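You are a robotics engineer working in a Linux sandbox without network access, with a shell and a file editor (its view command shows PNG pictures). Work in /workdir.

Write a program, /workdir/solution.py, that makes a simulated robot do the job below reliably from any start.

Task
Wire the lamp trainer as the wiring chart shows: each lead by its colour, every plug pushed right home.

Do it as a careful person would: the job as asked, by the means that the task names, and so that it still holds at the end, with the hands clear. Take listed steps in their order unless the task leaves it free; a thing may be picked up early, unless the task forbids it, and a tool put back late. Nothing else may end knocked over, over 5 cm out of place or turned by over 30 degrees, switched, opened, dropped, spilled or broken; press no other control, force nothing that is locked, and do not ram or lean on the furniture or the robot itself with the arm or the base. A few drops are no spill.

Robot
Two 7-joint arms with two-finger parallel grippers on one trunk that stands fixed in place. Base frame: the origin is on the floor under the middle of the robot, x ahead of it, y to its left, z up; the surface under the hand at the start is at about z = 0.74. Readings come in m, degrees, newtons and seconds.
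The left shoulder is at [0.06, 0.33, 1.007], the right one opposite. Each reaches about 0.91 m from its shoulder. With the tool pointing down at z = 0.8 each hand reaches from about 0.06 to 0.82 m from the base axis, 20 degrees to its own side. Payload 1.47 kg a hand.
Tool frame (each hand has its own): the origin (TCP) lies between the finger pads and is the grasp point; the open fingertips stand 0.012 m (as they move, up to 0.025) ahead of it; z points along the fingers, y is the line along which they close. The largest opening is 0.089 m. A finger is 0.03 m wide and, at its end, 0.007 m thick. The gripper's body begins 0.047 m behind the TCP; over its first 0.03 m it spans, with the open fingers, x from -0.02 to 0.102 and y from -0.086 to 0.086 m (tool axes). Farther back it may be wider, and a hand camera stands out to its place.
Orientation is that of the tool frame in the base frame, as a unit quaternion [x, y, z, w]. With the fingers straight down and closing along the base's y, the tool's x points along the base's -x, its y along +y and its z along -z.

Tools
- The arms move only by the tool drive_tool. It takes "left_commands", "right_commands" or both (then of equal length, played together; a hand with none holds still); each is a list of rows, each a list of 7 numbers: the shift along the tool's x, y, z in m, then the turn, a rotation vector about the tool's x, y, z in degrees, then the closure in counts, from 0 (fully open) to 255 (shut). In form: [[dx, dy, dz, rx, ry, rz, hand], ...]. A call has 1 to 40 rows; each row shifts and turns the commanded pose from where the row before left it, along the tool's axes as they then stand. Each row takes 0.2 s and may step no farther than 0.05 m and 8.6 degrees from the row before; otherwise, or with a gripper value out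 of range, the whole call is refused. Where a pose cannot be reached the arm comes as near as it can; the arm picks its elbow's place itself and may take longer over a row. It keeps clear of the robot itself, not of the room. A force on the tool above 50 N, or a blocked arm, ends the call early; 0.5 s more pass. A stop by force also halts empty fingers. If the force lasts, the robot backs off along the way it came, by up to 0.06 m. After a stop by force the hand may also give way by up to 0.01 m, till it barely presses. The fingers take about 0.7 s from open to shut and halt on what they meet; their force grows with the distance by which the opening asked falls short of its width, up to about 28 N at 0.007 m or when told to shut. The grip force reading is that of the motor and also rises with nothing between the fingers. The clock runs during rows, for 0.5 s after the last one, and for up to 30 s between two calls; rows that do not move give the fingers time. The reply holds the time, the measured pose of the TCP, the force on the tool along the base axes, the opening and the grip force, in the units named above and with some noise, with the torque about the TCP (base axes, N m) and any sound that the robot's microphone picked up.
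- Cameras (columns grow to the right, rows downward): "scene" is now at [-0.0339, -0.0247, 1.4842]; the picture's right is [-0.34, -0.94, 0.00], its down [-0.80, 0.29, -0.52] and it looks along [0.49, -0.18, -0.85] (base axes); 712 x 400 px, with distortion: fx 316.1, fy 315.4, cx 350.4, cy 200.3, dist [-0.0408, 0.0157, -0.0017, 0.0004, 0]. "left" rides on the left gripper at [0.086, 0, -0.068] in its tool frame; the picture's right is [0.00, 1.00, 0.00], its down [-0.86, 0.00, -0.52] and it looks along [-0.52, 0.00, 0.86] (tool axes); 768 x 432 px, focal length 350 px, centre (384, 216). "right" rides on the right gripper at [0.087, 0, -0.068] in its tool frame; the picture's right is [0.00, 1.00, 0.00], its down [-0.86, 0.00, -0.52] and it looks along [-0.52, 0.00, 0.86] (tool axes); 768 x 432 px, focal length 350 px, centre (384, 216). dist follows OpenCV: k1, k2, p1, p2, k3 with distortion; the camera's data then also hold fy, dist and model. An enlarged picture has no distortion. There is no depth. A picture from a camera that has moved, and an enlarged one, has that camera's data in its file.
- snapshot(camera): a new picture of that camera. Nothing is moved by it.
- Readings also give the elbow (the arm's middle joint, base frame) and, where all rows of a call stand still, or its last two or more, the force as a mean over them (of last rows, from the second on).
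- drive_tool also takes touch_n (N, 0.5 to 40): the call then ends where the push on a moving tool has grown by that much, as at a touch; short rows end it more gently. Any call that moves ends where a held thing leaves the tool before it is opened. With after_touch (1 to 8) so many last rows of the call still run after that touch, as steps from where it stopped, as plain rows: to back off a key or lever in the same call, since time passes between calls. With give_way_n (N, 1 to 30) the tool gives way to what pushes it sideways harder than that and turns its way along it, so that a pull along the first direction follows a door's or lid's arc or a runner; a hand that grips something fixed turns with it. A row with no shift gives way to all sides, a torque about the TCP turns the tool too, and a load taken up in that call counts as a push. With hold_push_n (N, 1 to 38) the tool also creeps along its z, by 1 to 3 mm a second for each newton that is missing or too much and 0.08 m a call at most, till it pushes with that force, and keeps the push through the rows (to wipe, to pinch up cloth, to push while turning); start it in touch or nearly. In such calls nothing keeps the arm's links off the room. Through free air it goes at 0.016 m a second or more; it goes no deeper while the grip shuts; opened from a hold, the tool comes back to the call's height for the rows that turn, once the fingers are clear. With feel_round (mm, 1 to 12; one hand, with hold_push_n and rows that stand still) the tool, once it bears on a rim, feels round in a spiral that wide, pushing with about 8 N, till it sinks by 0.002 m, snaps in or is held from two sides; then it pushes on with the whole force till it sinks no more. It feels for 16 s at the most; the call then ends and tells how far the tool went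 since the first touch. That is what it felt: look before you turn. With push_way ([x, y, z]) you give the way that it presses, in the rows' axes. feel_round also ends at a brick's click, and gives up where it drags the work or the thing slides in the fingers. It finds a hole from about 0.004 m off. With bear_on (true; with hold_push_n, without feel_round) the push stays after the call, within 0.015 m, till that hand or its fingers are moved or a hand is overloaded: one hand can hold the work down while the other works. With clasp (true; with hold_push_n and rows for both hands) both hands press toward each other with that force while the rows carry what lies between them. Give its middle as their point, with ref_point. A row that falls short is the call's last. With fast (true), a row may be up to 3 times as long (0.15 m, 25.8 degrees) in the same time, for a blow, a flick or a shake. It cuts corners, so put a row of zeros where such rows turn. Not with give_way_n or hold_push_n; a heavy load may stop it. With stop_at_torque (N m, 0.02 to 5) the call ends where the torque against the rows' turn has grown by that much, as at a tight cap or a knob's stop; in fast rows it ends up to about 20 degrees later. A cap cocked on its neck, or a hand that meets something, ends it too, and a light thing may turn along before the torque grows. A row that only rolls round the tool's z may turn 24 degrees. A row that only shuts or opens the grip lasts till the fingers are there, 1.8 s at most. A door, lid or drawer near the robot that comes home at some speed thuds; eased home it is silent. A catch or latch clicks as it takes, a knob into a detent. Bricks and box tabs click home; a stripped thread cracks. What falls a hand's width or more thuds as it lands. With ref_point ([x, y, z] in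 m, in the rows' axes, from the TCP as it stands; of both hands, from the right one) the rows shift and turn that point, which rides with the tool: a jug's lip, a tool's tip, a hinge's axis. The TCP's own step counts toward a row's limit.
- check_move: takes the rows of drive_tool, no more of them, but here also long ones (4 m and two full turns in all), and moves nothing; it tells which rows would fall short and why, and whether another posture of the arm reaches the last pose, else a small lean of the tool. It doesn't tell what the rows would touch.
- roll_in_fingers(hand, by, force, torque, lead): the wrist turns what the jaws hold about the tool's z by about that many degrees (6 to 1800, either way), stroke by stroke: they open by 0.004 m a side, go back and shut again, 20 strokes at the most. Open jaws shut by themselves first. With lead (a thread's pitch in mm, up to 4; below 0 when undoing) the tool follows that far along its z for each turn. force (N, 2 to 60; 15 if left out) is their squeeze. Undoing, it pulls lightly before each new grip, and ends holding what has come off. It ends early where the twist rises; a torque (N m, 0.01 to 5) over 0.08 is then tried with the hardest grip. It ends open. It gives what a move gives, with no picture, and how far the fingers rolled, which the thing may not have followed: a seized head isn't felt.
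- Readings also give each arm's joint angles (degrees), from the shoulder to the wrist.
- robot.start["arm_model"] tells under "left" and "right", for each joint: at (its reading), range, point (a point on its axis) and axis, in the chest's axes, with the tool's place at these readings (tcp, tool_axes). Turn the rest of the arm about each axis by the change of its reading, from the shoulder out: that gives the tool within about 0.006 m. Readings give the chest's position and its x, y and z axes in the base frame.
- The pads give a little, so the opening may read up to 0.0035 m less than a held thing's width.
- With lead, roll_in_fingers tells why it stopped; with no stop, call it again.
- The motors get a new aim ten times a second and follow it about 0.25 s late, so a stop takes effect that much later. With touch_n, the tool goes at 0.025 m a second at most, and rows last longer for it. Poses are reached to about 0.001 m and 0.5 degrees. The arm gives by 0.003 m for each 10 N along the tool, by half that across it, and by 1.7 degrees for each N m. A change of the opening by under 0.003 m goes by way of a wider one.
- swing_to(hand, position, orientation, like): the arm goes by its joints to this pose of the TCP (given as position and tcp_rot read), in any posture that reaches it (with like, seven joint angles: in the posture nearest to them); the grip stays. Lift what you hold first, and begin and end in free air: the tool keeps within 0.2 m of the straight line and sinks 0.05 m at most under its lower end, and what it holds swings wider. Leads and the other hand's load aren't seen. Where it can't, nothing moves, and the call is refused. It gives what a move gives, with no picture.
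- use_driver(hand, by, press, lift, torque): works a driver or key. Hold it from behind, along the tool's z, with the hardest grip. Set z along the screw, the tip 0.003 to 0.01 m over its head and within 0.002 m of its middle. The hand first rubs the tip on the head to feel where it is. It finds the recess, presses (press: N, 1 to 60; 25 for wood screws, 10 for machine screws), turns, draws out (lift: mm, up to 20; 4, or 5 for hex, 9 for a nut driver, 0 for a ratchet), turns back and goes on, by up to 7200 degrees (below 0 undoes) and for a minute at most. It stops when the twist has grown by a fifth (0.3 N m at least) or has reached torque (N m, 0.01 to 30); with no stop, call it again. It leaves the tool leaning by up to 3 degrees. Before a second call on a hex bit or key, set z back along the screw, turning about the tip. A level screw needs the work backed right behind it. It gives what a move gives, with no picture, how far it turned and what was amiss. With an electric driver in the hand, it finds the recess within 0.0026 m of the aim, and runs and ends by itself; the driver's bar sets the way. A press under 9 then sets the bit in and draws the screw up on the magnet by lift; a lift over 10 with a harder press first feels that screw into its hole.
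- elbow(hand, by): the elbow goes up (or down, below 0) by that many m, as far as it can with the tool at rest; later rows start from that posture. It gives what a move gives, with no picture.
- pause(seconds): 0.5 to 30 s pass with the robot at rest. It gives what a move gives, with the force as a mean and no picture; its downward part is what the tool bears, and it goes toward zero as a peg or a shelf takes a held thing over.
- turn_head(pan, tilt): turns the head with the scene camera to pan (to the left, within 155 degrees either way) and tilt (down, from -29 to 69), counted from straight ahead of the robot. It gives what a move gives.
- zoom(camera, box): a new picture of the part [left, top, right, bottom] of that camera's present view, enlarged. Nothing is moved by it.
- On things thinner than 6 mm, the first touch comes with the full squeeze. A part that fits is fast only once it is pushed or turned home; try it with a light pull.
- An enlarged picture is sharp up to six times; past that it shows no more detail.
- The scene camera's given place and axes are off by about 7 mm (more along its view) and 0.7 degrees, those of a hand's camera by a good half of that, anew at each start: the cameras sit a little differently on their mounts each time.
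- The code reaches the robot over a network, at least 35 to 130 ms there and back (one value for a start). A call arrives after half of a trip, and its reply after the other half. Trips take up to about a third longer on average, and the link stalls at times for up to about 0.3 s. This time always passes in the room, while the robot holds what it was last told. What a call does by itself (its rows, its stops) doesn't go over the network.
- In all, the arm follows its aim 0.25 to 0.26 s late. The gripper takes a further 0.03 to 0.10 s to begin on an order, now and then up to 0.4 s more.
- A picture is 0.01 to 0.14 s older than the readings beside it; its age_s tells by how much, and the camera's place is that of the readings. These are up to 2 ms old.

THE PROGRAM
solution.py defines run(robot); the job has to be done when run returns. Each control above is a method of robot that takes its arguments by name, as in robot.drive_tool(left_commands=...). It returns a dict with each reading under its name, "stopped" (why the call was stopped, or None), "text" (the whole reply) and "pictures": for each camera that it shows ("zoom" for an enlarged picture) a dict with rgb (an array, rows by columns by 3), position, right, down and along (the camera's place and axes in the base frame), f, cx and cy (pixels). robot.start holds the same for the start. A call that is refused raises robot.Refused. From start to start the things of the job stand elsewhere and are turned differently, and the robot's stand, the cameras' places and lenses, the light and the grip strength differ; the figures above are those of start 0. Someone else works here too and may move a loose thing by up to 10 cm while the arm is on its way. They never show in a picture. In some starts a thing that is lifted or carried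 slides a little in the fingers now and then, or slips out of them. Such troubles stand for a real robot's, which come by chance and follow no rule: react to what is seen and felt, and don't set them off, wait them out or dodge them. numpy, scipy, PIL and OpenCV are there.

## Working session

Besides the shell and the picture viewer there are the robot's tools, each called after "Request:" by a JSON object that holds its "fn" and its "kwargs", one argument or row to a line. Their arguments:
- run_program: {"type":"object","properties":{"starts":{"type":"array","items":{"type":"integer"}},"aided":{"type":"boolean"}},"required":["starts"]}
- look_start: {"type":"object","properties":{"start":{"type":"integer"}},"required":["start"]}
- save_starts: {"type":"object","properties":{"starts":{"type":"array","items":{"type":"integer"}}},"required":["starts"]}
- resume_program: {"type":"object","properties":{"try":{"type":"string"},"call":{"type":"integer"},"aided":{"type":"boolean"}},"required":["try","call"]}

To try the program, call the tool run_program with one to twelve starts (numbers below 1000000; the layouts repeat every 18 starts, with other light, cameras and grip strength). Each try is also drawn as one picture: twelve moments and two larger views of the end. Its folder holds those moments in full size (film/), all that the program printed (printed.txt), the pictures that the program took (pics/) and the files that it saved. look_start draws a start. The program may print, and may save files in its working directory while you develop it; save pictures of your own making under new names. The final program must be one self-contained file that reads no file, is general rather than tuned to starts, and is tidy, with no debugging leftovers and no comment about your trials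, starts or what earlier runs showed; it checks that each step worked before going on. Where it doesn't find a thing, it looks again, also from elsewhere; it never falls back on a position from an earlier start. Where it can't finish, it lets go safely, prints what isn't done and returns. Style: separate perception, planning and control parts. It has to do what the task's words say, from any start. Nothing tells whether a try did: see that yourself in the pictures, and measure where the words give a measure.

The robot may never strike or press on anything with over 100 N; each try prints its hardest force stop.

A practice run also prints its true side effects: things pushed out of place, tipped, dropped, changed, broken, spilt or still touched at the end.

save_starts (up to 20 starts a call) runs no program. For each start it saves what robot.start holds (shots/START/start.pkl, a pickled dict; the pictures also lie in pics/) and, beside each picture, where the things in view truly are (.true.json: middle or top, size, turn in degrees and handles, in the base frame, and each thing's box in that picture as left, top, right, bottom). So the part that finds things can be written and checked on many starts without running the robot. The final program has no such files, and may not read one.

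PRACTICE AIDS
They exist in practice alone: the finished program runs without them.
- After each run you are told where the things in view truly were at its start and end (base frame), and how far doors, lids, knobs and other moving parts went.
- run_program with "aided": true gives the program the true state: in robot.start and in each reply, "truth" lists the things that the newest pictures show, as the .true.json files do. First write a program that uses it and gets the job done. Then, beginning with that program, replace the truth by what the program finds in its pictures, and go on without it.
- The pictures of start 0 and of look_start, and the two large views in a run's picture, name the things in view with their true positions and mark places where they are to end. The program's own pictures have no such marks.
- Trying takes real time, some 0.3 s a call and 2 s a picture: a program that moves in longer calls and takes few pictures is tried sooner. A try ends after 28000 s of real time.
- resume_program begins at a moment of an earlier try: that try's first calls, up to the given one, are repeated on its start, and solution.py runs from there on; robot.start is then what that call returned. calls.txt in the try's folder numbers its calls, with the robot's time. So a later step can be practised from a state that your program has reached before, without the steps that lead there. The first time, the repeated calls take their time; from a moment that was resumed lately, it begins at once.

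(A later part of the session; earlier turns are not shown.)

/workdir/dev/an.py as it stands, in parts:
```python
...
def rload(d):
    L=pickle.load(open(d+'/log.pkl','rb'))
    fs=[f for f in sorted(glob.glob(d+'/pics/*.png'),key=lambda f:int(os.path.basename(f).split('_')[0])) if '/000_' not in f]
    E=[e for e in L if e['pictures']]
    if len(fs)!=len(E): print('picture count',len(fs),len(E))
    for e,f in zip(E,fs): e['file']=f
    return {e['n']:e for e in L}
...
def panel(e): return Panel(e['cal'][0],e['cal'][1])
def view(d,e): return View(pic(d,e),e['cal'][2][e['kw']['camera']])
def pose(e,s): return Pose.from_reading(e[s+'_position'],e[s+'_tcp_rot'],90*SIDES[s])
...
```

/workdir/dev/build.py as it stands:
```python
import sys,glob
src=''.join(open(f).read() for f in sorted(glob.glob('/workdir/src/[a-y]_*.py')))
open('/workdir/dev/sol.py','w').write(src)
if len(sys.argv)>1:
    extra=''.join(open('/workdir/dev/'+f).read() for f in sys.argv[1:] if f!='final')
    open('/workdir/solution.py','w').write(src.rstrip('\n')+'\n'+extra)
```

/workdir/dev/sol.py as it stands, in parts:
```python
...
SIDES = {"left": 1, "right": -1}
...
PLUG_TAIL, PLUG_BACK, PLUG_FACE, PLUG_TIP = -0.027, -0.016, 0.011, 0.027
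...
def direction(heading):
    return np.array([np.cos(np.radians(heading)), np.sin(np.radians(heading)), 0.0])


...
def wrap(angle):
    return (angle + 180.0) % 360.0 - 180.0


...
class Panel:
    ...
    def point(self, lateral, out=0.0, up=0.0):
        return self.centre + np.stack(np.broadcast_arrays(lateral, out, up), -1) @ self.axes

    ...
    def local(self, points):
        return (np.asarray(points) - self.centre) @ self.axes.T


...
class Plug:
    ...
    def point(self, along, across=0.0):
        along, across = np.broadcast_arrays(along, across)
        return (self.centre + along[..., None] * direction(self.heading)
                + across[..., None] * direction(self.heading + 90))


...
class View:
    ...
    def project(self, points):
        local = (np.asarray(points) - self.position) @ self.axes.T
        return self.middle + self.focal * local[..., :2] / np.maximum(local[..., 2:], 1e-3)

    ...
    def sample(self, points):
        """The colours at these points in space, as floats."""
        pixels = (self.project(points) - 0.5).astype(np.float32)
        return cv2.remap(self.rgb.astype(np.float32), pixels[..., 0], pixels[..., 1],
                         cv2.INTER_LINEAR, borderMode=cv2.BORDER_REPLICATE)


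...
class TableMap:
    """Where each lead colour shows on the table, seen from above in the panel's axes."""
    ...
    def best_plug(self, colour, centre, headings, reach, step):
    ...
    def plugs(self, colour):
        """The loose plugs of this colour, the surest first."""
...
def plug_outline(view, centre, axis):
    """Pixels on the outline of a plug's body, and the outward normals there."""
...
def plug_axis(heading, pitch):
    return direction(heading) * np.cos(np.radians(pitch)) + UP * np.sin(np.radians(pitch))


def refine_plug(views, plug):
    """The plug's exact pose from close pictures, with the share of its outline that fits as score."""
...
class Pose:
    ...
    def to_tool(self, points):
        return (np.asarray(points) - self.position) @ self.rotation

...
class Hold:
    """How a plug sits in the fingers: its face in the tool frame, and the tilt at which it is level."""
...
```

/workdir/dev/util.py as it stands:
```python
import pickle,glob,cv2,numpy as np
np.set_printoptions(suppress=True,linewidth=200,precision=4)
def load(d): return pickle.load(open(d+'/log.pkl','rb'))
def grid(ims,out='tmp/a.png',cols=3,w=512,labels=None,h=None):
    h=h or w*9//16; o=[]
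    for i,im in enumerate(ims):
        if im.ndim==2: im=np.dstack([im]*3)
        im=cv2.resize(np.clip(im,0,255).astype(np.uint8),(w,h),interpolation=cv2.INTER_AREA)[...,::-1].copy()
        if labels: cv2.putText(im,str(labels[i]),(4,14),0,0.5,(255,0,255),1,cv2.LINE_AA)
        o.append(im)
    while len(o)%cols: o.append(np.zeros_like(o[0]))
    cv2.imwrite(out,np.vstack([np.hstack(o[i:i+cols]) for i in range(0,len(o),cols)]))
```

```bash
cd /workdir && ./py dev/build.py && cat > dev/q2.py <<'E'
from an import *
import sys
ims=[];lab=[]
for d in sorted(glob.glob('runs/009_*')):
    L=rload(d)
    for n,e in L.items():
        if e['name']=='zoom' and 'look_at' in e['who']:
            v=view(d,e); P=panel(e); s=e['kw']['camera']; ps=pose(e,s) if s+'_position' in e else None
            T=[t for t in e['truth'] if 'test plug' in t['name'] and t['centre'][2]<0.765]
            if not T: continue
            t=min(T,key=lambda t:np.linalg.norm(v.project(np.array(t['centre']))-(384,216)))
            c=np.array(t['centre']); col=t['name'].split()[0]
            la,ou,_=P.local(c)
            tm=TableMap(v,P,(la-.08,la+.08),(ou-.08,ou+.08))
            near=[o for o in tm.plugs(col) if np.linalg.norm(o.centre-c)<0.03]
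            if not near: print(d,n,col,'none'); continue
            r=refine_plug([v],near[0])
            f=lambda p:(np.array([(p.centre-c)@direction(p.heading),(p.centre-c)@direction(p.heading+90),(p.centre-c)[2]])*1000).round(1)
            print(d[-7:],n,col,t['tilt'],'coarse',f(near[0]),round(near[0].score,2),'fine',f(r),round(r.score,2),round(wrap(r.heading-near[0].heading),1))
            if col=='black' or abs(f(r)[0])>1.5:
                im=v.rgb.copy(); px,_=plug_outline(v,r.centre,plug_axis(r.heading,r.pitch))
                for q in px: cv2.circle(im,tuple(np.round(q).astype(int)),1,(255,0,255),-1)
                q=v.project(c).astype(int); ims.append(im[max(q[1]-150,0):q[1]+150,max(q[0]-150,0):q[0]+150]); lab.append((d[-2:],n))
grid(ims,'tmp/a.png',6,300,lab,300)
E
./py dev/q2.py
```

```text
start12 34 green 90 coarse [ 0.6 -2.8 -0.4] 0.84 fine [-1.3 -2.4 -0.4] 0.97 -1.0
start12 60 blue 90 coarse [ 1.  -2.2 -0.4] 0.83 fine [-1.2 -1.8 -0.4] 0.84 0.4
start12 84 blue 90 coarse [ 2.7 -0.9 -0.4] 1.0 fine [-0.6 -0.8 -0.4] 0.84 0.8
start12 109 black 89 coarse [25.8  5.9 -0.4] 0.71 fine [26.2  4.4 -0.4] 0.19 4.2
start12 131 yellow 90 coarse [ 0.9 -1.5 -0.4] 0.92 fine [-1.3 -2.1 -0.4] 0.84 -0.8
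start12 155 yellow 90 coarse [ 4.6  1.6 -0.4] 1.0 fine [ 0.   1.6 -0.4] 0.84 -0.2
start12 178 blue 90 coarse [ 1.3  1.  -0.4] 1.0 fine [ 0.6  0.6 -0.4] 0.94 -0.6
start12 190 blue 90 coarse [ 2.6 -0.2 -0.4] 1.0 fine [ 0.6  0.3 -0.4] 0.84 0.6
start12 214 green 90 coarse [ 4.2  0.6 -0.4] 0.99 fine [ 0.3  0.1 -0.4] 0.94 -1.1
start12 238 black 90 coarse [ 4.7  0.9 -0.4] 0.99 fine [ 0.2  1.5 -0.4] 0.97 -5.7
start12 261 red 90 coarse [ 1.4  1.3 -0.4] 1.0 fine [ 0.7  1.3 -0.4] 0.94 2.0
start12 273 red 90 coarse [ 2.2  1.3 -0.4] 1.0 fine [-0.1  1.4 -0.4] 0.88 0.2
start14 34 green 90 coarse [ 1.8 -2.5 -0.2] 0.79 fine [-1.3 -1.2 -0.1] 0.94 2.2
start14 64 green 90 coarse [ 1.3  0.2 -0.2] 1.0 fine [-1.3 -0.  -0.1] 0.91 0.8
start14 84 green 90 coarse [ 2.3 -2.7 -0.2] 0.95 fine [-0.9 -1.3 -0.1] 0.88 -0.2
start14 103 green 72 coarse [11.  -0.1 -8.2] 0.73 fine [ 5.9  0.2 -8.2] 0.41 -0.2
start14 114 green 90 coarse [ 1.8 -0.6 -0.2] 1.0 fine [-0.9 -0.6 -0.1] 0.84 0.0
start14 130 green 90 coarse [ 3.2 -0.5 -0.2] 1.0 fine [ 0.1  0.  -0.1] 0.84 0.8
start14 147 green 90 coarse [ 3.5 -0.3 -0.2] 1.0 fine [ 0.1 -0.1 -0.1] 0.88 2.2
start14 166 green 90 coarse [ 3.1 -0.8 -0.2] 1.0 fine [-0.4 -0.3 -0.1] 0.84 0.2
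start14 182 green 90 coarse [ 3.1 -0.9 -0.2] 1.0 fine [-0.1 -0.6 -0.2] 0.84 2.2
start14 204 green 90 coarse [ 4.  -1.3 -0.2] 0.99 fine [-0.2 -0.9 -0.2] 0.81 0.6
start14 220 green 90 coarse [ 4.8 -0.3 -0.2] 1.0 fine [-0.  -0.5 -0.1] 0.84 2.0
start14 239 green 90 coarse [ 3.8 -0.8 -0.2] 1.0 fine [ 0.4 -0.7 -0.1] 0.84 -1.5
start14 254 green 90 coarse [ 3.2  0.2 -0.2] 1.0 fine [ 0.5 -0.5 -0.1] 0.84 -2.1
start14 273 green 90 coarse [ 2.3 -0.4 -0.2] 1.0 fine [-0.3 -0.3 -0.1] 0.81 -0.8
start14 288 green 90 coarse [ 4.6 -0.6 -0.2] 1.0 fine [-0.  -0.8 -0.2] 0.84 0.6
start14 307 green 90 coarse [ 3.2 -1.  -0.2] 1.0 fine [-0.1 -1.1 -0.1] 0.84 -0.3
start14 323 green 90 coarse [ 2.6 -0.7 -0.2] 1.0 fine [ 0.  -0.7 -0.2] 0.84 -1.3
_start2 33 green 90 coarse [0.9 0.7 0.6] 0.83 fine [-1.4  0.6  0.7] 0.91 0.3
_start2 63 blue 90 coarse [1.1 1.  0.6] 0.99 fine [-1.4  0.8  0.7] 0.97 -1.4
_start2 75 blue 90 coarse [0.3 0.1 0.6] 0.92 fine [-2.   0.5  0.7] 0.91 0.9
_start2 99 black 90 coarse [5.1 2.1 0.6] 0.73 fine [4.3 0.7 0.7] 0.75 -3.2
_start2 122 yellow 90 coarse [ 4.  -0.2  0.6] 0.9 fine [-0.8  0.2  0.7] 0.84 -1.9
_start2 141 yellow 90 coarse [ 1.1 -1.1  0.6] 1.0 fine [-1.9 -1.8  0.7] 0.84 -0.0
_start2 163 blue 90 coarse [ 0.7 -2.2  0.6] 1.0 fine [-1.9 -2.3  0.7] 0.97 -0.5
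_start2 185 green 90 coarse [ 0.3 -0.7  0.6] 1.0 fine [-2.5 -1.4  0.7] 0.97 -1.9
_start2 205 black 90 coarse [ 5.  -1.5  0.6] 0.92 fine [ 3.8 -1.5  0.6] 0.59 -2.4
_start2 224 red 90 coarse [-1.6 -1.9  0.6] 1.0 fine [-2.1 -2.2  0.7] 0.97 -0.2
_start2 236 red 90 coarse [ 0.9 -2.7  0.6] 1.0 fine [-1.4 -2.6  0.7] 0.84 0.4
_start2 260 red 90 coarse [ 3.3 -0.5  0.6] 1.0 fine [-1.8 -1.1  0.7] 0.97 1.3
_start3 33 green 90 coarse [ 1.6 -1.6  0.8] 0.86 fine [-0.8 -1.4  0.8] 0.97 -0.4
_start3 62 blue 90 coarse [ 2.  -0.7  0.8] 0.87 fine [-0.7 -0.7  0.9] 0.91 -0.4
_start3 85 black 90 coarse [2.2 1.1 0.8] 0.75 fine [-1.1 -0.5  0.9] 0.94 1.1
_start3 109 yellow 90 coarse [ 1.7 -1.2  0.8] 0.94 fine [-0.8 -1.3  0.8] 0.84 1.1
_start3 131 yellow 90 coarse [1.1 2.8 0.8] 1.0 fine [-2.7  2.5  0.8] 0.84 0.3
_start3 142 yellow 90 coarse [1.1 2.4 0.8] 1.0 fine [-2.2  1.9  0.9] 0.84 -0.3
_start3 163 blue 90 coarse [-4.   1.2  0.8] 0.99 fine [-2.2  0.4  0.9] 0.78 0.8
_start3 174 blue 90 coarse [-1.9  0.9  0.8] 0.98 fine [-3.   1.   0.8] 0.88 0.5
_start3 186 blue 90 coarse [-1.3  0.8  0.8] 1.0 fine [-4.9  1.3  0.8] 0.84 0.8
_start3 206 blue 82 coarse [ 3.4  2.1 -1.2] 1.0 fine [-1.5  1.7 -1.1] 0.81 -0.3
_start3 218 blue 90 coarse [2.6 1.5 0.8] 1.0 fine [-0.8  1.   0.8] 0.84 0.6
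_start3 238 green 90 coarse [0.7 2.2 0.8] 0.97 fine [-2.1  1.3  0.9] 0.97 0.7
_start3 259 black 90 coarse [1.1 2.9 0.8] 1.0 fine [-2.5  2.6  0.9] 1.0 3.0
_start3 280 red 90 coarse [-0.4  2.3  0.8] 1.0 fine [-2.1  2.5  0.9] 0.97 -0.8
_start3 292 red 90 coarse [-0.9  2.4  0.8] 1.0 fine [-3.3  1.5  0.9] 0.88 0.6
_start4 34 green 90 coarse [1.  0.3 0.2] 0.83 fine [-2.1  0.6  0.3] 0.91 1.0
_start4 67 green 90 coarse [3.  0.9 0.2] 0.97 fine [-0.3 -0.1  0.3] 0.97 1.3
_start4 83 green 90 coarse [ 1.4 -0.4  0.2] 1.0 fine [-1.1 -0.2  0.3] 0.97 1.2
_start4 99 green 93 coarse [ 4.8 -1.1 -2.8] 1.0 fine [ 1.6 -0.5 -2.7] 0.78 0.1
_start4 119 green 92 coarse [ 5.9 -0.2 -3.8] 1.0 fine [ 2.2 -0.2 -3.7] 0.81 -1.4
_start4 138 green 93 coarse [ 4.5 -0.5 -2.8] 1.0 fine [ 1.3  0.1 -2.7] 0.81 -0.3
_start4 157 green 90 coarse [ 1.6 -0.8  0.2] 1.0 fine [-1.3 -0.6  0.3] 0.84 0.3
_start4 176 green 92 coarse [ 5.5 -0.6 -3.8] 1.0 fine [ 2.  -0.5 -3.7] 0.75 0.2
_start4 195 green 93 coarse [ 4.5  0.2 -2.8] 1.0 fine [ 1.9  0.1 -2.7] 0.84 -1.3
_start4 214 green 93 coarse [ 3.6 -0.3 -2.8] 1.0 fine [ 1.5 -0.1 -2.7] 0.75 1.5
_start4 237 green 93 coarse [ 5.5  0.5 -2.8] 1.0 fine [ 2.  -0.4 -2.7] 0.78 0.6
_start4 256 green 90 coarse [ 2.2 -0.4  0.2] 1.0 fine [-1.2 -0.4  0.3] 0.91 -1.0
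_start4 276 green 93 coarse [ 4.8 -0.4 -2.8] 1.0 fine [ 2.  -0.4 -2.7] 0.84 -0.6
_start4 295 green 93 coarse [ 5.5 -0.6 -2.8] 1.0 fine [ 2.2  0.1 -2.7] 0.84 0.3
_start4 312 green 93 coarse [ 4.5  0.  -2.8] 1.0 fine [ 1.1 -0.2 -2.7] 0.81 0.2
_start4 332 green 92 coarse [ 5.9 -0.7 -3.8] 1.0 fine [ 1.9 -0.7 -3.7] 0.84 2.0
_start4 351 green 93 coarse [ 4.6  0.4 -2.8] 1.0 fine [ 1.7 -0.  -2.7] 0.84 -2.4
_start8 34 green 90 coarse [ 1.9 -1.3 -0. ] 0.84 fine [-0.3 -2.3  0.1] 0.88 -0.4
_start8 66 green 90 coarse [ 2.4  1.1 -0. ] 1.0 fine [-0.6  0.6  0.1] 0.94 -1.6
_start8 78 green 90 coarse [ 2.1 -0.1 -0. ] 1.0 fine [-0.9 -0.1  0.1] 0.97 -3.1
_start8 91 green 96 coarse [ 8.7 -1.  -2. ] 0.9 fine [ 6.9 -1.3 -2. ] 0.62 8.5
_start8 110 green 97 coarse [ 8.1 -1.2 -3. ] 0.98 fine [ 3.8 -0.5 -3. ] 0.78 -4.2
_start8 127 green 96 coarse [ 7.9 -0.4 -3. ] 0.94 fine [ 3.1  0.1 -2.9] 0.84 5.6
_start8 147 green 99 coarse [ 5.6 -0.2 -6. ] 0.72 fine [ 5.6  0.5 -6. ] 0.38 13.6
_start8 159 green 98 coarse [ 9.5 -0.2 -5. ] 0.82 fine [ 8.5 -0.1 -5. ] 0.41 1.7
_start8 168 green 98 coarse [10.5 -0.8 -5. ] 0.81 fine [ 8.6 -0.4 -5. ] 0.41 -0.5
_start8 177 green 98 coarse [ 7.5 -0.9 -5. ] 0.82 fine [ 8.4 -0.1 -5. ] 0.44 -0.9
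_start8 186 green 98 coarse [10.5 -0.8 -5. ] 0.82 fine [ 8.8 -0.1 -5. ] 0.41 -0.7
_start8 195 green 98 coarse [ 9.5 -0.8 -5. ] 0.83 fine [ 8.2 -0.1 -5. ] 0.38 1.2
_start8 204 green 98 coarse [ 9.5 -1.1 -5. ] 0.83 fine [ 7.9 -0.1 -5. ] 0.38 0.7
_start8 213 green 98 coarse [ 9.5 -0.5 -5. ] 0.81 fine [ 8.4  0.  -5. ] 0.41 1.4
_start8 222 green 98 coarse [ 9.5 -1.1 -5. ] 0.83 fine [ 8.1 -0.1 -5. ] 0.34 1.4
_start8 231 green 98 coarse [ 9.5 -1.1 -5. ] 0.82 fine [ 8.4 -0.1 -5. ] 0.31 0.9
_start8 240 green 98 coarse [ 9.5 -1.1 -5. ] 0.83 fine [ 8.3 -0.3 -5. ] 0.31 0.9
_start8 252 green 98 coarse [ 9.5 -1.1 -5. ] 0.82 fine [ 8.1 -0.  -5. ] 0.34 1.1
```

View /workdir/tmp/a.png

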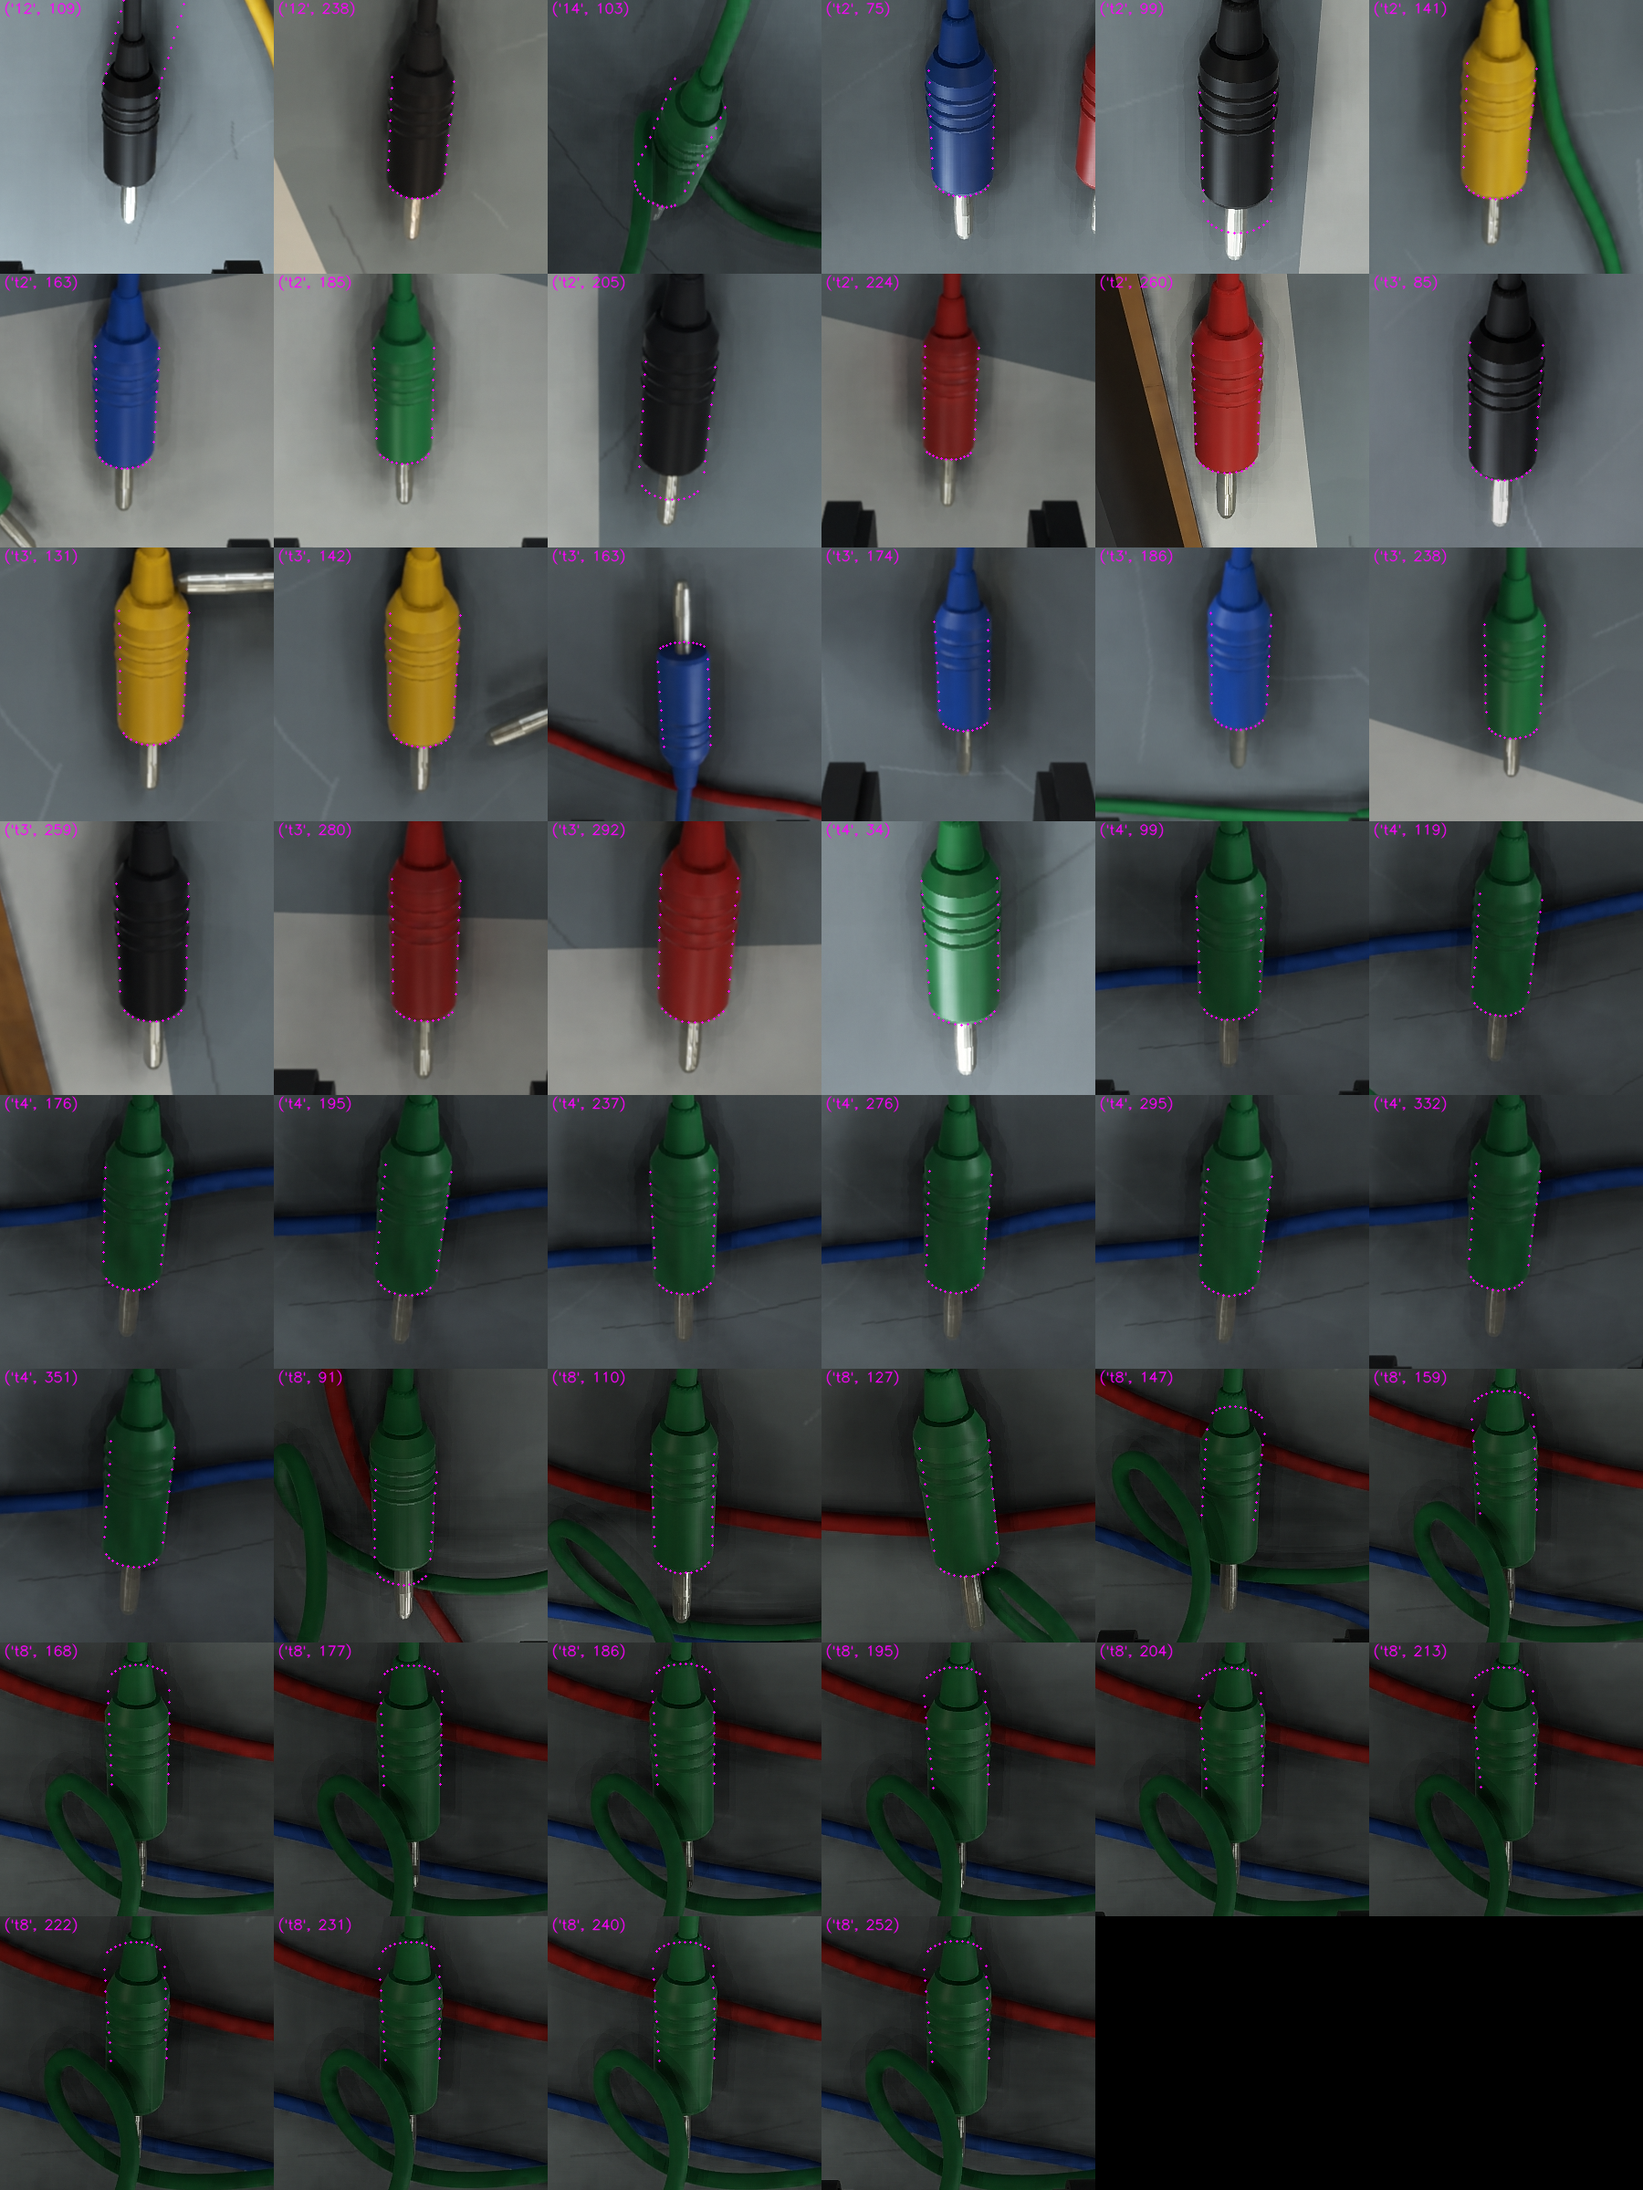

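```bash
cd /workdir && cut -c1-200 runs/009_start12/notes.txt | sed -n 1,40p; grep -v "^\[" runs/009_start12/printed.txt | tail; ls runs/009_start12
```

```text
[30] cal 61 0.201 Panel(centre=array([0.5913, 0.0799, 0.7846]), heading=-5.219184298750068) {'red': (1, 3), 'yellow': (2, 7), 'green': (6, 9), 'blue': (5, 8), 'black': (4, 10)}
[31] -- green left 6 [0.151 0.149] 90 0.99 t 24.9
[36] down green 0.91 True None [ 0.3  0.4 -0.3] [0.1  0.13 0.18]
[42] disc [0.2 0. ] w 0.0121
[46] push 6 [-0.2 21.3 -0.4] [ 1.1  0.9 -0.3] [-5.42  1.87  1.64] 4.6 stopped in row 3 (left hand): it sank and bears again, or is held from two sides; the commanded pose is now the measured one ['the
[48]   pull [ 1.1  0.9 -0.3] [-1.18  0.14  0.06] []
[49]   pull [ 1.1  0.9 -0.3] [ 2.28 -0.29 -1.03] []
[50]   pull [ 1.1  0.9 -0.3] [ 4.94 -0.87 -2.  ] []
[51]   pull [ 0.9  1.5 -0.2] [ 6.06 -1.08 -2.47] []
[52]   pull [ 1.   2.8 -0.3] [ 5.95 -0.98 -1.96] []
[53] push [ 0.9  1.  -0.3] [-7.9   1.27  0.19] ['the left tool went since the first touch: [-0.0002, -0.002, -0.0004]']
[57] -- blue left 5 [0.248 0.09 ] 86 0.99 t 100.3
[62] down blue 0.84 True None [-0.5  0.5 -0.8] [-0.63 -0.09  3.06]
[71] disc [-0.1  0. ] w 0.012
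[75] push 5 [ 0.3 20.8 -0.1] [0.7 5.1 2. ] [-6.78  1.17  2.43] 4.0 stopped in row 3 (left hand): it sank and bears again, or is held from two sides; the commanded pose is now the measured one ['the le
[76] SETBACK not home
[81] -- blue left 5 [0.027 0.039] -27 0.99 t 133.2
[86] down blue 0.84 False stopped in row 3 (left hand): the force on the tool changed by as much as was asked; the commanded pose now lies on the row's line, as far along as the tool got [ 0.5 -3.2  2
[95] disc [-0.1 -0. ] w 0.012
[101] push 5 [-0.4 19.8  0.2] [ 0.9 -0.2 -1.1] [-5.35  1.92 -0.03] 4.6 stopped in row 3 (left hand): it sank and bears again, or is held from two sides; the commanded pose is now the measured one ['th
[106] -- black left 4 [0.104 0.201] 64 0.92 t 167.0
[111] down black 0.94 True None [ 0.6 -0.4  0.7] [-0.07  0.24  0.2 ]
[119] disc [0.  0.1] w 0.0119
[123] push 4 [-0.1 21.3 -0.2] [ 1.   0.4 -0.3] [-5.6   1.49  1.57] 4.8 stopped in row 3 (left hand): it sank and bears again, or is held from two sides; the commanded pose is now the measured one ['th
[128] -- yellow left 2 [0.196 0.24 ] 90 1.0 t 197.6
[133] down yellow 0.84 True None [1.9 0.1 1.3] [-0.14  0.01 -0.1 ]
[141] disc [0.  0.1] w 0.012
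[146] push 2 [-0.2 21.2 -0.1] [ 1.1  1.2 -0.7] [-5.12  1.49  0.94] 4.1 stopped in row 3 (left hand): it sank and bears again, or is held from two sides; the commanded pose is now the measured one ['th
[152] -- yellow right 7 [-0.196  0.203] -102 1.0 t 46.5
[157] down yellow 0.84 False stopped in row 3 (right hand): the force on the tool changed by as much as was asked; the commanded pose now lies on the row's line, as far along as the tool got [-0.1 -0.
[164] disc [0. 0.] w 0.0117
[170] push 7 [-0.  21.9 -0.1] [ 1.1 -0.1 -1.1] [-5.47  0.53  1.24] 4.6 stopped in row 3 (right hand): it sank and bears again, or is held from two sides; the commanded pose is now the measured one ['t
[176] -- blue right 8 [-0.251  0.062] -84 1.0 t 266.0
[176] shift blue [-0.251  0.062 -0.039] Grasp(pose=Pose(position=array([ 0.5027, -0.1617,  0.7682]), heading=np.float64(-84.0), tilt=0, roll=8), opening=0.022)
[180] down blue 0.94 True None [-1.7 -0.1  2.2] [-0.02 -0.13  1.97]
[187] -- blue right 8 [-0.254  0.091] -70 1.0 t 283.2
[192] down blue 0.84 True None [-2.3  1.   1.5] [-0.09  0.01  0.05]
[201] disc [ 0.3 -0.2] w 0.0118
[206] push 8 [-0.5 21.3  0.1] [ 0.6 -0.2 -1. ] [-5.39  0.69  0.09] 4.6 stopped in row 3 (right hand): it sank and bears again, or is held from two sides; the commanded pose is now the measured one ['t
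[211] -- green right 9 [-0.336  0.096] -57 0.99 t 316.6
calls.txt
film
film.png
log.pkl
notes.txt
pics
printed.txt
solution.py
```

```bash
cd /workdir && cat > dev/q3.py <<'E'
from an import *
import sys
def trace(d,a=0,b=9999):
    L=rload(d); last={}
    for n,e in L.items():
        for s in SIDES:
            if s+'_position' in e and e['name']=='drive_tool': last[s]=pose(e,s)
        if a<=n<=b and e['name']=='zoom' and e['kw']['camera']!='scene' and 'look_at' not in e['who'] and e.get('truth'):
            s=e['kw']['camera']; ps=last[s]; P=panel(e)
            T=[t for t in e['truth'] if 'test plug' in t['name']]
            if not T: continue
            t=min(T,key=lambda t:np.linalg.norm(ps.to_tool(t['centre'])-(0,0,.02)))
            c=np.array(t['centre']); loc=ps.to_tool(c)
            h=e.get('hold'); est=(h[0]-Hold(*h).axis*PLUG_FACE) if h else np.zeros(3)
            print(n,e['who'][2],t['name'].split()[0],'tool',(loc*1000).round(1),'est',(est*1000).round(1),'tilt',t['tilt'],'hand tilt',round(ps.tilt,1),'panel',(P.local(c)*1000).round(1))
if __name__=='__main__': trace(glob.glob('runs/'+sys.argv[1])[0],*map(int,sys.argv[2:]))
E
./py dev/q3.py 009_start12 30 210; ./py dev/an.py 009_start12 74 78 | cut -c1-420;  ./py dev/q3.py 009_start3 180 230
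```

```text
37 pick green tool [-9.9  2.5 24.8] est [0. 0. 0.] tilt 90 hand tilt 12.1 panel [154.  150.9 -38.6]
39 plug_in green tool [-9.9  0.6 24.9] est [-8.5  0.  24.9] tilt 91 hand tilt 12.1 panel [154.2 148.9 -38.6]
42 plug_in green tool [-9.1  0.3 24.2] est [-8.5  0.  24.9] tilt 91 hand tilt 12.2 panel [-25.   44.2   1.4]
45 plug_in green tool [-9.9 -0.1 24.4] est [-8.5  0.  24.9] tilt 91 hand tilt 12.2 panel [-25.8  31.    0.4]
47 plug_in green tool [-9.4  0.4 24.7] est [-8.5  0.  24.9] tilt 89 hand tilt 10.2 panel [-24.   11.1   0.4]
63 pick blue tool [-9.8  0.8 24.3] est [-8.5  0.  24.9] tilt 90 hand tilt 12.1 panel [249.9  90.4 -38.6]
65 plug_in blue tool [-10.   -0.4  24.3] est [-8.6 -0.  24.4] tilt 90 hand tilt 12.0 panel [250.1  88.4 -38.6]
71 plug_in blue tool [-9.7  0.2 25. ] est [-8.6 -0.  24.4] tilt 88 hand tilt 11.7 panel [26.2 43.8 -0.6]
74 plug_in blue tool [-9.5 -0.4 25.1] est [-8.6 -0.  24.4] tilt 88 hand tilt 11.7 panel [25.4 30.7 -0.6]
76 plug_in blue tool [-9.7  0.7 25.5] est [-8.6 -0.  24.4] tilt 87 hand tilt 10.2 panel [26.9 14.8  1.4]
87 pick blue tool [-7.1  3.4 27.2] est [-8.6 -0.  24.4] tilt 90 hand tilt 12.0 panel [ 27.5  40.9 -38.6]
89 plug_in blue tool [-6.7  0.3 27. ] est [-6.4  0.  27.4] tilt 90 hand tilt 12.0 panel [ 24.3  42.7 -38.6]
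95 plug_in blue tool [-6.4 -0.1 26.7] est [-6.4  0.  27.4] tilt 90 hand tilt 12.2 panel [25.1 44.7  1.4]
100 plug_in blue tool [-6.7  0.3 26.2] est [-6.4  0.  27.4] tilt 90 hand tilt 12.2 panel [25.4 30.7  1.4]
102 plug_in blue tool [-6.6 -0.1 26.5] est [-6.4  0.  27.4] tilt 89 hand tilt 9.0 panel [26.2 10.7  0.4]
112 pick black tool [-9.8  2.2 25.8] est [-6.4  0.  27.4] tilt 89 hand tilt 12.0 panel [106.3 200.8 -38.6]
114 plug_in black tool [-9.8 -0.1 25.7] est [-8.8  0.  26. ] tilt 89 hand tilt 12.0 panel [105.5 198.7 -38.6]
119 plug_in black tool [-9.1 -0.  25.4] est [-8.8  0.  26. ] tilt 89 hand tilt 11.9 panel [76.4 44.4  0.4]
122 plug_in black tool [-8.9  0.1 25.4] est [-8.8  0.  26. ] tilt 89 hand tilt 11.9 panel [76.5 32.4  0.4]
124 plug_in black tool [-9.1 -0.1 24.6] est [-8.8  0.  26. ] tilt 88 hand tilt 10.0 panel [77.4 11.4  1.4]
134 pick yellow tool [-9.8  3.9 26.4] est [-8.8  0.  26. ] tilt 90 hand tilt 12.0 panel [196.9 242.2 -38.6]
136 plug_in yellow tool [-9.8 -0.1 26.3] est [-8.5  0.  26.5] tilt 90 hand tilt 12.0 panel [197.2 238.2 -38.6]
141 plug_in yellow tool [-10.1  -0.3  26.2] est [-8.5  0.  26.5] tilt 90 hand tilt 12.0 panel [177.9  43.6   0.4]
145 plug_in yellow tool [-10.4  -0.3  25.4] est [-8.5  0.  26.5] tilt 90 hand tilt 12.0 panel [178.   30.6   1.4]
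147 plug_in yellow tool [-10.1   0.3  26. ] est [-8.5  0.  26.5] tilt 89 hand tilt 10.1 panel [179.9  10.7   0.4]
158 pick yellow tool [-7.8 -1.9 26.9] est [-8.5  0.  26.5] tilt 90 hand tilt 12.1 panel [-196.5  206.3  -38.6]
160 plug_in yellow tool [-7.5  0.1 27.1] est [-7.7  0.  27.3] tilt 90 hand tilt 12.0 panel [-196.3  204.3  -38.6]
164 plug_in yellow tool [-7.9  0.8 27.3] est [-7.7  0.  27.3] tilt 90 hand tilt 12.0 panel [-76.3  44.5   0.4]
169 plug_in yellow tool [-8.2  0.3 26.9] est [-7.7  0.  27.3] tilt 90 hand tilt 12.0 panel [-76.2  32.5   0.4]
171 plug_in yellow tool [-7.2  0.2 26.2] est [-7.7  0.  27.3] tilt 90 hand tilt 9.7 panel [-75.3  11.5   0.4]
181 pick blue tool [ 9.2  1.1 25.3] est [-7.7  0.  27.3] tilt 90 hand tilt 33.2 panel [-251.7   63.6  -38.6]
193 pick blue tool [-9.7  1.5 26.6] est [-7.7  0.  27.3] tilt 90 hand tilt 11.8 panel [-253.4   92.6  -38.6]
195 plug_in blue tool [-10.3   0.2  26.8] est [-10.3   0.   27. ] tilt 90 hand tilt 11.8 panel [-254.5   93.5  -38.6]
201 plug_in blue tool [-10.6  -0.5  26.7] est [-10.3   0.   27. ] tilt 91 hand tilt 11.7 panel [-127.5   44.9    1.4]
205 plug_in blue tool [-9.9 -0.5 26.8] est [-10.3   0.   27. ] tilt 91 hand tilt 11.7 panel [-128.4   32.7    0.4]
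207 plug_in blue tool [-10.4   0.1  26.1] est [-10.3   0.   27. ] tilt 90 hand tilt 8.7 panel [-126.4   10.8    0.4]
74 zoom 
75 drive_tool work/plug_in/push l 3 126.8 [26.  28.9 24.8] [-4.9 10.2  0.3] F [-0.6, 0.1, -1.0] w 0.012 J [14, 23, 11, 118, -15, 30, -149] ['the left tool went since the first touch: [0.0128, -0.0002, 0.0023]', 'stopped in row 3 (left hand): it sank and bears again, or is held from two sides; the commanded pose is now the measured one']
76 zoom 
77 drive_tool run/work/follow l 1 127.7 [26.9 57.4 23.8] [-4.9 10.2  0.3] F [-0.5, 0.0, 0.5] w 0.012 J [14, 19, 11, 125, -16, 28, -147] []
78 drive_tool run/work/set_grip l 2 129.0 [25.3 57.5 23.5] [-4.9 10.1  0.4] F [0.3, 0.0, 0.6] w 0.0301 J [14, 19, 11, 124, -16, 28, -147] []
189 pick blue tool [-11.   -1.5  27.8] est [-8.7  0.  25.5] tilt 90 hand tilt 12.1 panel [-227.1  149.7  -39.8]
191 plug_in blue tool [-10.6   0.1  27.8] est [-6.4 -0.  26. ] tilt 90 hand tilt 12.1 panel [-227.8  148.5  -39.8]
195 plug_in blue tool [-10.6  -0.6  28.3] est [-6.4 -0.  26. ] tilt 90 hand tilt 11.9 panel [-128.1   40.3   -1.8]
198 plug_in blue tool [-10.8  -0.3  27.9] est [-6.4 -0.  26. ] tilt 90 hand tilt 12.1 panel [-127.5   27.2   -0.8]
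200 plug_in blue tool [-10.7  -0.   27.1] est [-6.4 -0.  26. ] tilt 89 hand tilt 8.3 panel [-128.2   10.7   -0.8]
209 pick blue tool [ 6.9 -0.8 24.5] est [-6.4 -0.  26. ] tilt 83 hand tilt 33.1 panel [-255.6   39.7  -37.8]
221 pick blue tool [-10.2  -0.6  26.2] est [-6.4 -0.  26. ] tilt 90 hand tilt 12.0 panel [-254.2   88.   -39.8]
223 plug_in blue tool [-11.4   0.3  24.5] est [-9.6  0.  25.2] tilt 90 hand tilt 12.0 panel [-254.    87.   -38.8]
226 plug_in blue tool [-11.4  -0.   24.6] est [-9.6  0.  25.2] tilt 90 hand tilt 11.9 panel [-127.7   43.4    1.2]
229 plug_in blue tool [-11.3  -0.8  24.8] est [-9.6  0.  25.2] tilt 90 hand tilt 11.9 panel [-128.1   30.1    1.2]
```

```bash
cd /workdir && ./py dev/an.py 009_start3 183 190 | cut -c1-300; cat > dev/q4.py <<'E'
from an import *
for d in sorted(glob.glob('runs/009_*')):
    L=rload(d); last={}; out=[]
    for n,e in L.items():
        for s in SIDES:
            if s+'_position' in e and e['name']=='drive_tool': last[s]=pose(e,s)
        if e['name']=='zoom' and 'look_at' in e['who']:
            s=e['kw']['camera']; p=list(e['pictures'].values())[0]
            out.append((n,(last[s].to_tool(p['position'])*1000).round(1).tolist(),p.get('age_s'),e.get('age_s')))
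    print(d,out[:14]) if d[-1]=='3' else None
    if d[-1]=='3': print(L[186].keys(), L[186]['text'])
E
./py dev/q4.py
```

```text
183 zoom 
184 check_move ['every row is in reach']
185 drive_tool pick/move/follow r 21 305.9 [-217.   134.9   46.1] [-160.5   12.1   -0.2] F [-0.5, 0.4, -1.1] w 0.0259 J [40, -2, -11, 142, 2, 52, 8] []
186 zoom 
187 drive_tool pick/move/follow r 2 307.3 [-218.4  133.2   14.5] [-160.9   12.1   -0.2] F [-1.2, -0.1, -0.9] w 0.0259 J [40, 3, -11, 143, 4, 46, 7] []
188 drive_tool plug_in/pick/follow r 3 309.6 [-220.   134.6  -14.9] [-160.9   12.1   -0.2] F [-0.1, 0.0, 0.2] w 0.0259 J [40, 7, -11, 144, 6, 41, 6] []
189 zoom 
190 drive_tool plug_in/pick/set_grip r 2 311.0 [-219.6  134.6  -14.8] [-160.9   12.1   -0.2] F [-0.2, 0.1, -0.4] w 0.0118 J [40, 7, -11, 144, 6, 41, 6] []
runs/009_start3 [(33, [85.8, -0.4, -68.0], 0.033, None), (62, [85.8, -0.6, -68.0], 0.033, None), (85, [85.8, -0.6, -68.1], 0.029, None), (109, [85.4, -0.6, -68.0], 0.043, None), (131, [86.7, 1.3, -67.7], 0.04, None), (142, [86.6, 1.2, -67.8], 0.049, None), (163, [85.2, -0.3, -67.5], 0.04, None), (174, [87.8, 0.5, -67.3], 0.02, None), (186, [88.2, 0.8, -67.6], 0.024, None), (206, [85.8, 1.0, -66.7], 0.049, None), (218, [85.7, 0.9, -67.3], 0.028, None), (238, [86.1, 1.4, -67.1], 0.05, None), (259, [86.8, 1.4, -67.6], 0.022, None), (280, [86.5, 1.1, -67.3], 0.024, None)]
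dict_keys(['stopped', 'text', '2.63 times; it has an f, cx and cy of its own', 'truth', 'name', 'kw', 'who', 'n', 'pictures', 'cal', 'plugged', 'hold', 'file']) 2.63 times; it has an f, cx and cy of its own
```

```bash
cd /workdir && cat > dev/q5.py <<'E'
from an import *
d='runs/009_start3'; L=rload(d)
ims=[]
for n,col,hd in ((131,'blue',None),(186,'green',None),(163,'blue',None),(142,'yellow',None)):
    e=L[n]; v=view(d,e); P=panel(e)
    T=[t for t in e['truth'] if t['name']==col+' test plug' and t['centre'][2]<0.765]
    t=min(T,key=lambda t:np.linalg.norm(v.project(np.array(t['centre']))-(384,216))); c=np.array(t['centre'])
    la,ou,_=P.local(c); tm=TableMap(v,P,(la-.08,la+.08),(ou-.08,ou+.08))
    p=tm.best_plug(col,c,range(0,360,3),0.004,0.001)
    a=np.arange(-0.04,0.035,0.0001); b=np.arange(-0.012,0.012,0.0001)
    im=v.sample(p.point(a[None,:],b[:,None])).astype(np.uint8)
    im=cv2.resize(im,None,fx=2,fy=2)
    for k in range(-40,35,5): cv2.line(im,((k+40)*20,0),((k+40)*20,25 if k else 60),(255,255,255),1)
    for k in range(-12,12,2): cv2.line(im,(0,(k+12)*20),(25,(k+12)*20),(255,255,255),1)
    ims.append(im)
cv2.imwrite('tmp/a.png',np.vstack(ims)[...,::-1])
E
./py dev/q5.py
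```

```text
(no output)
```

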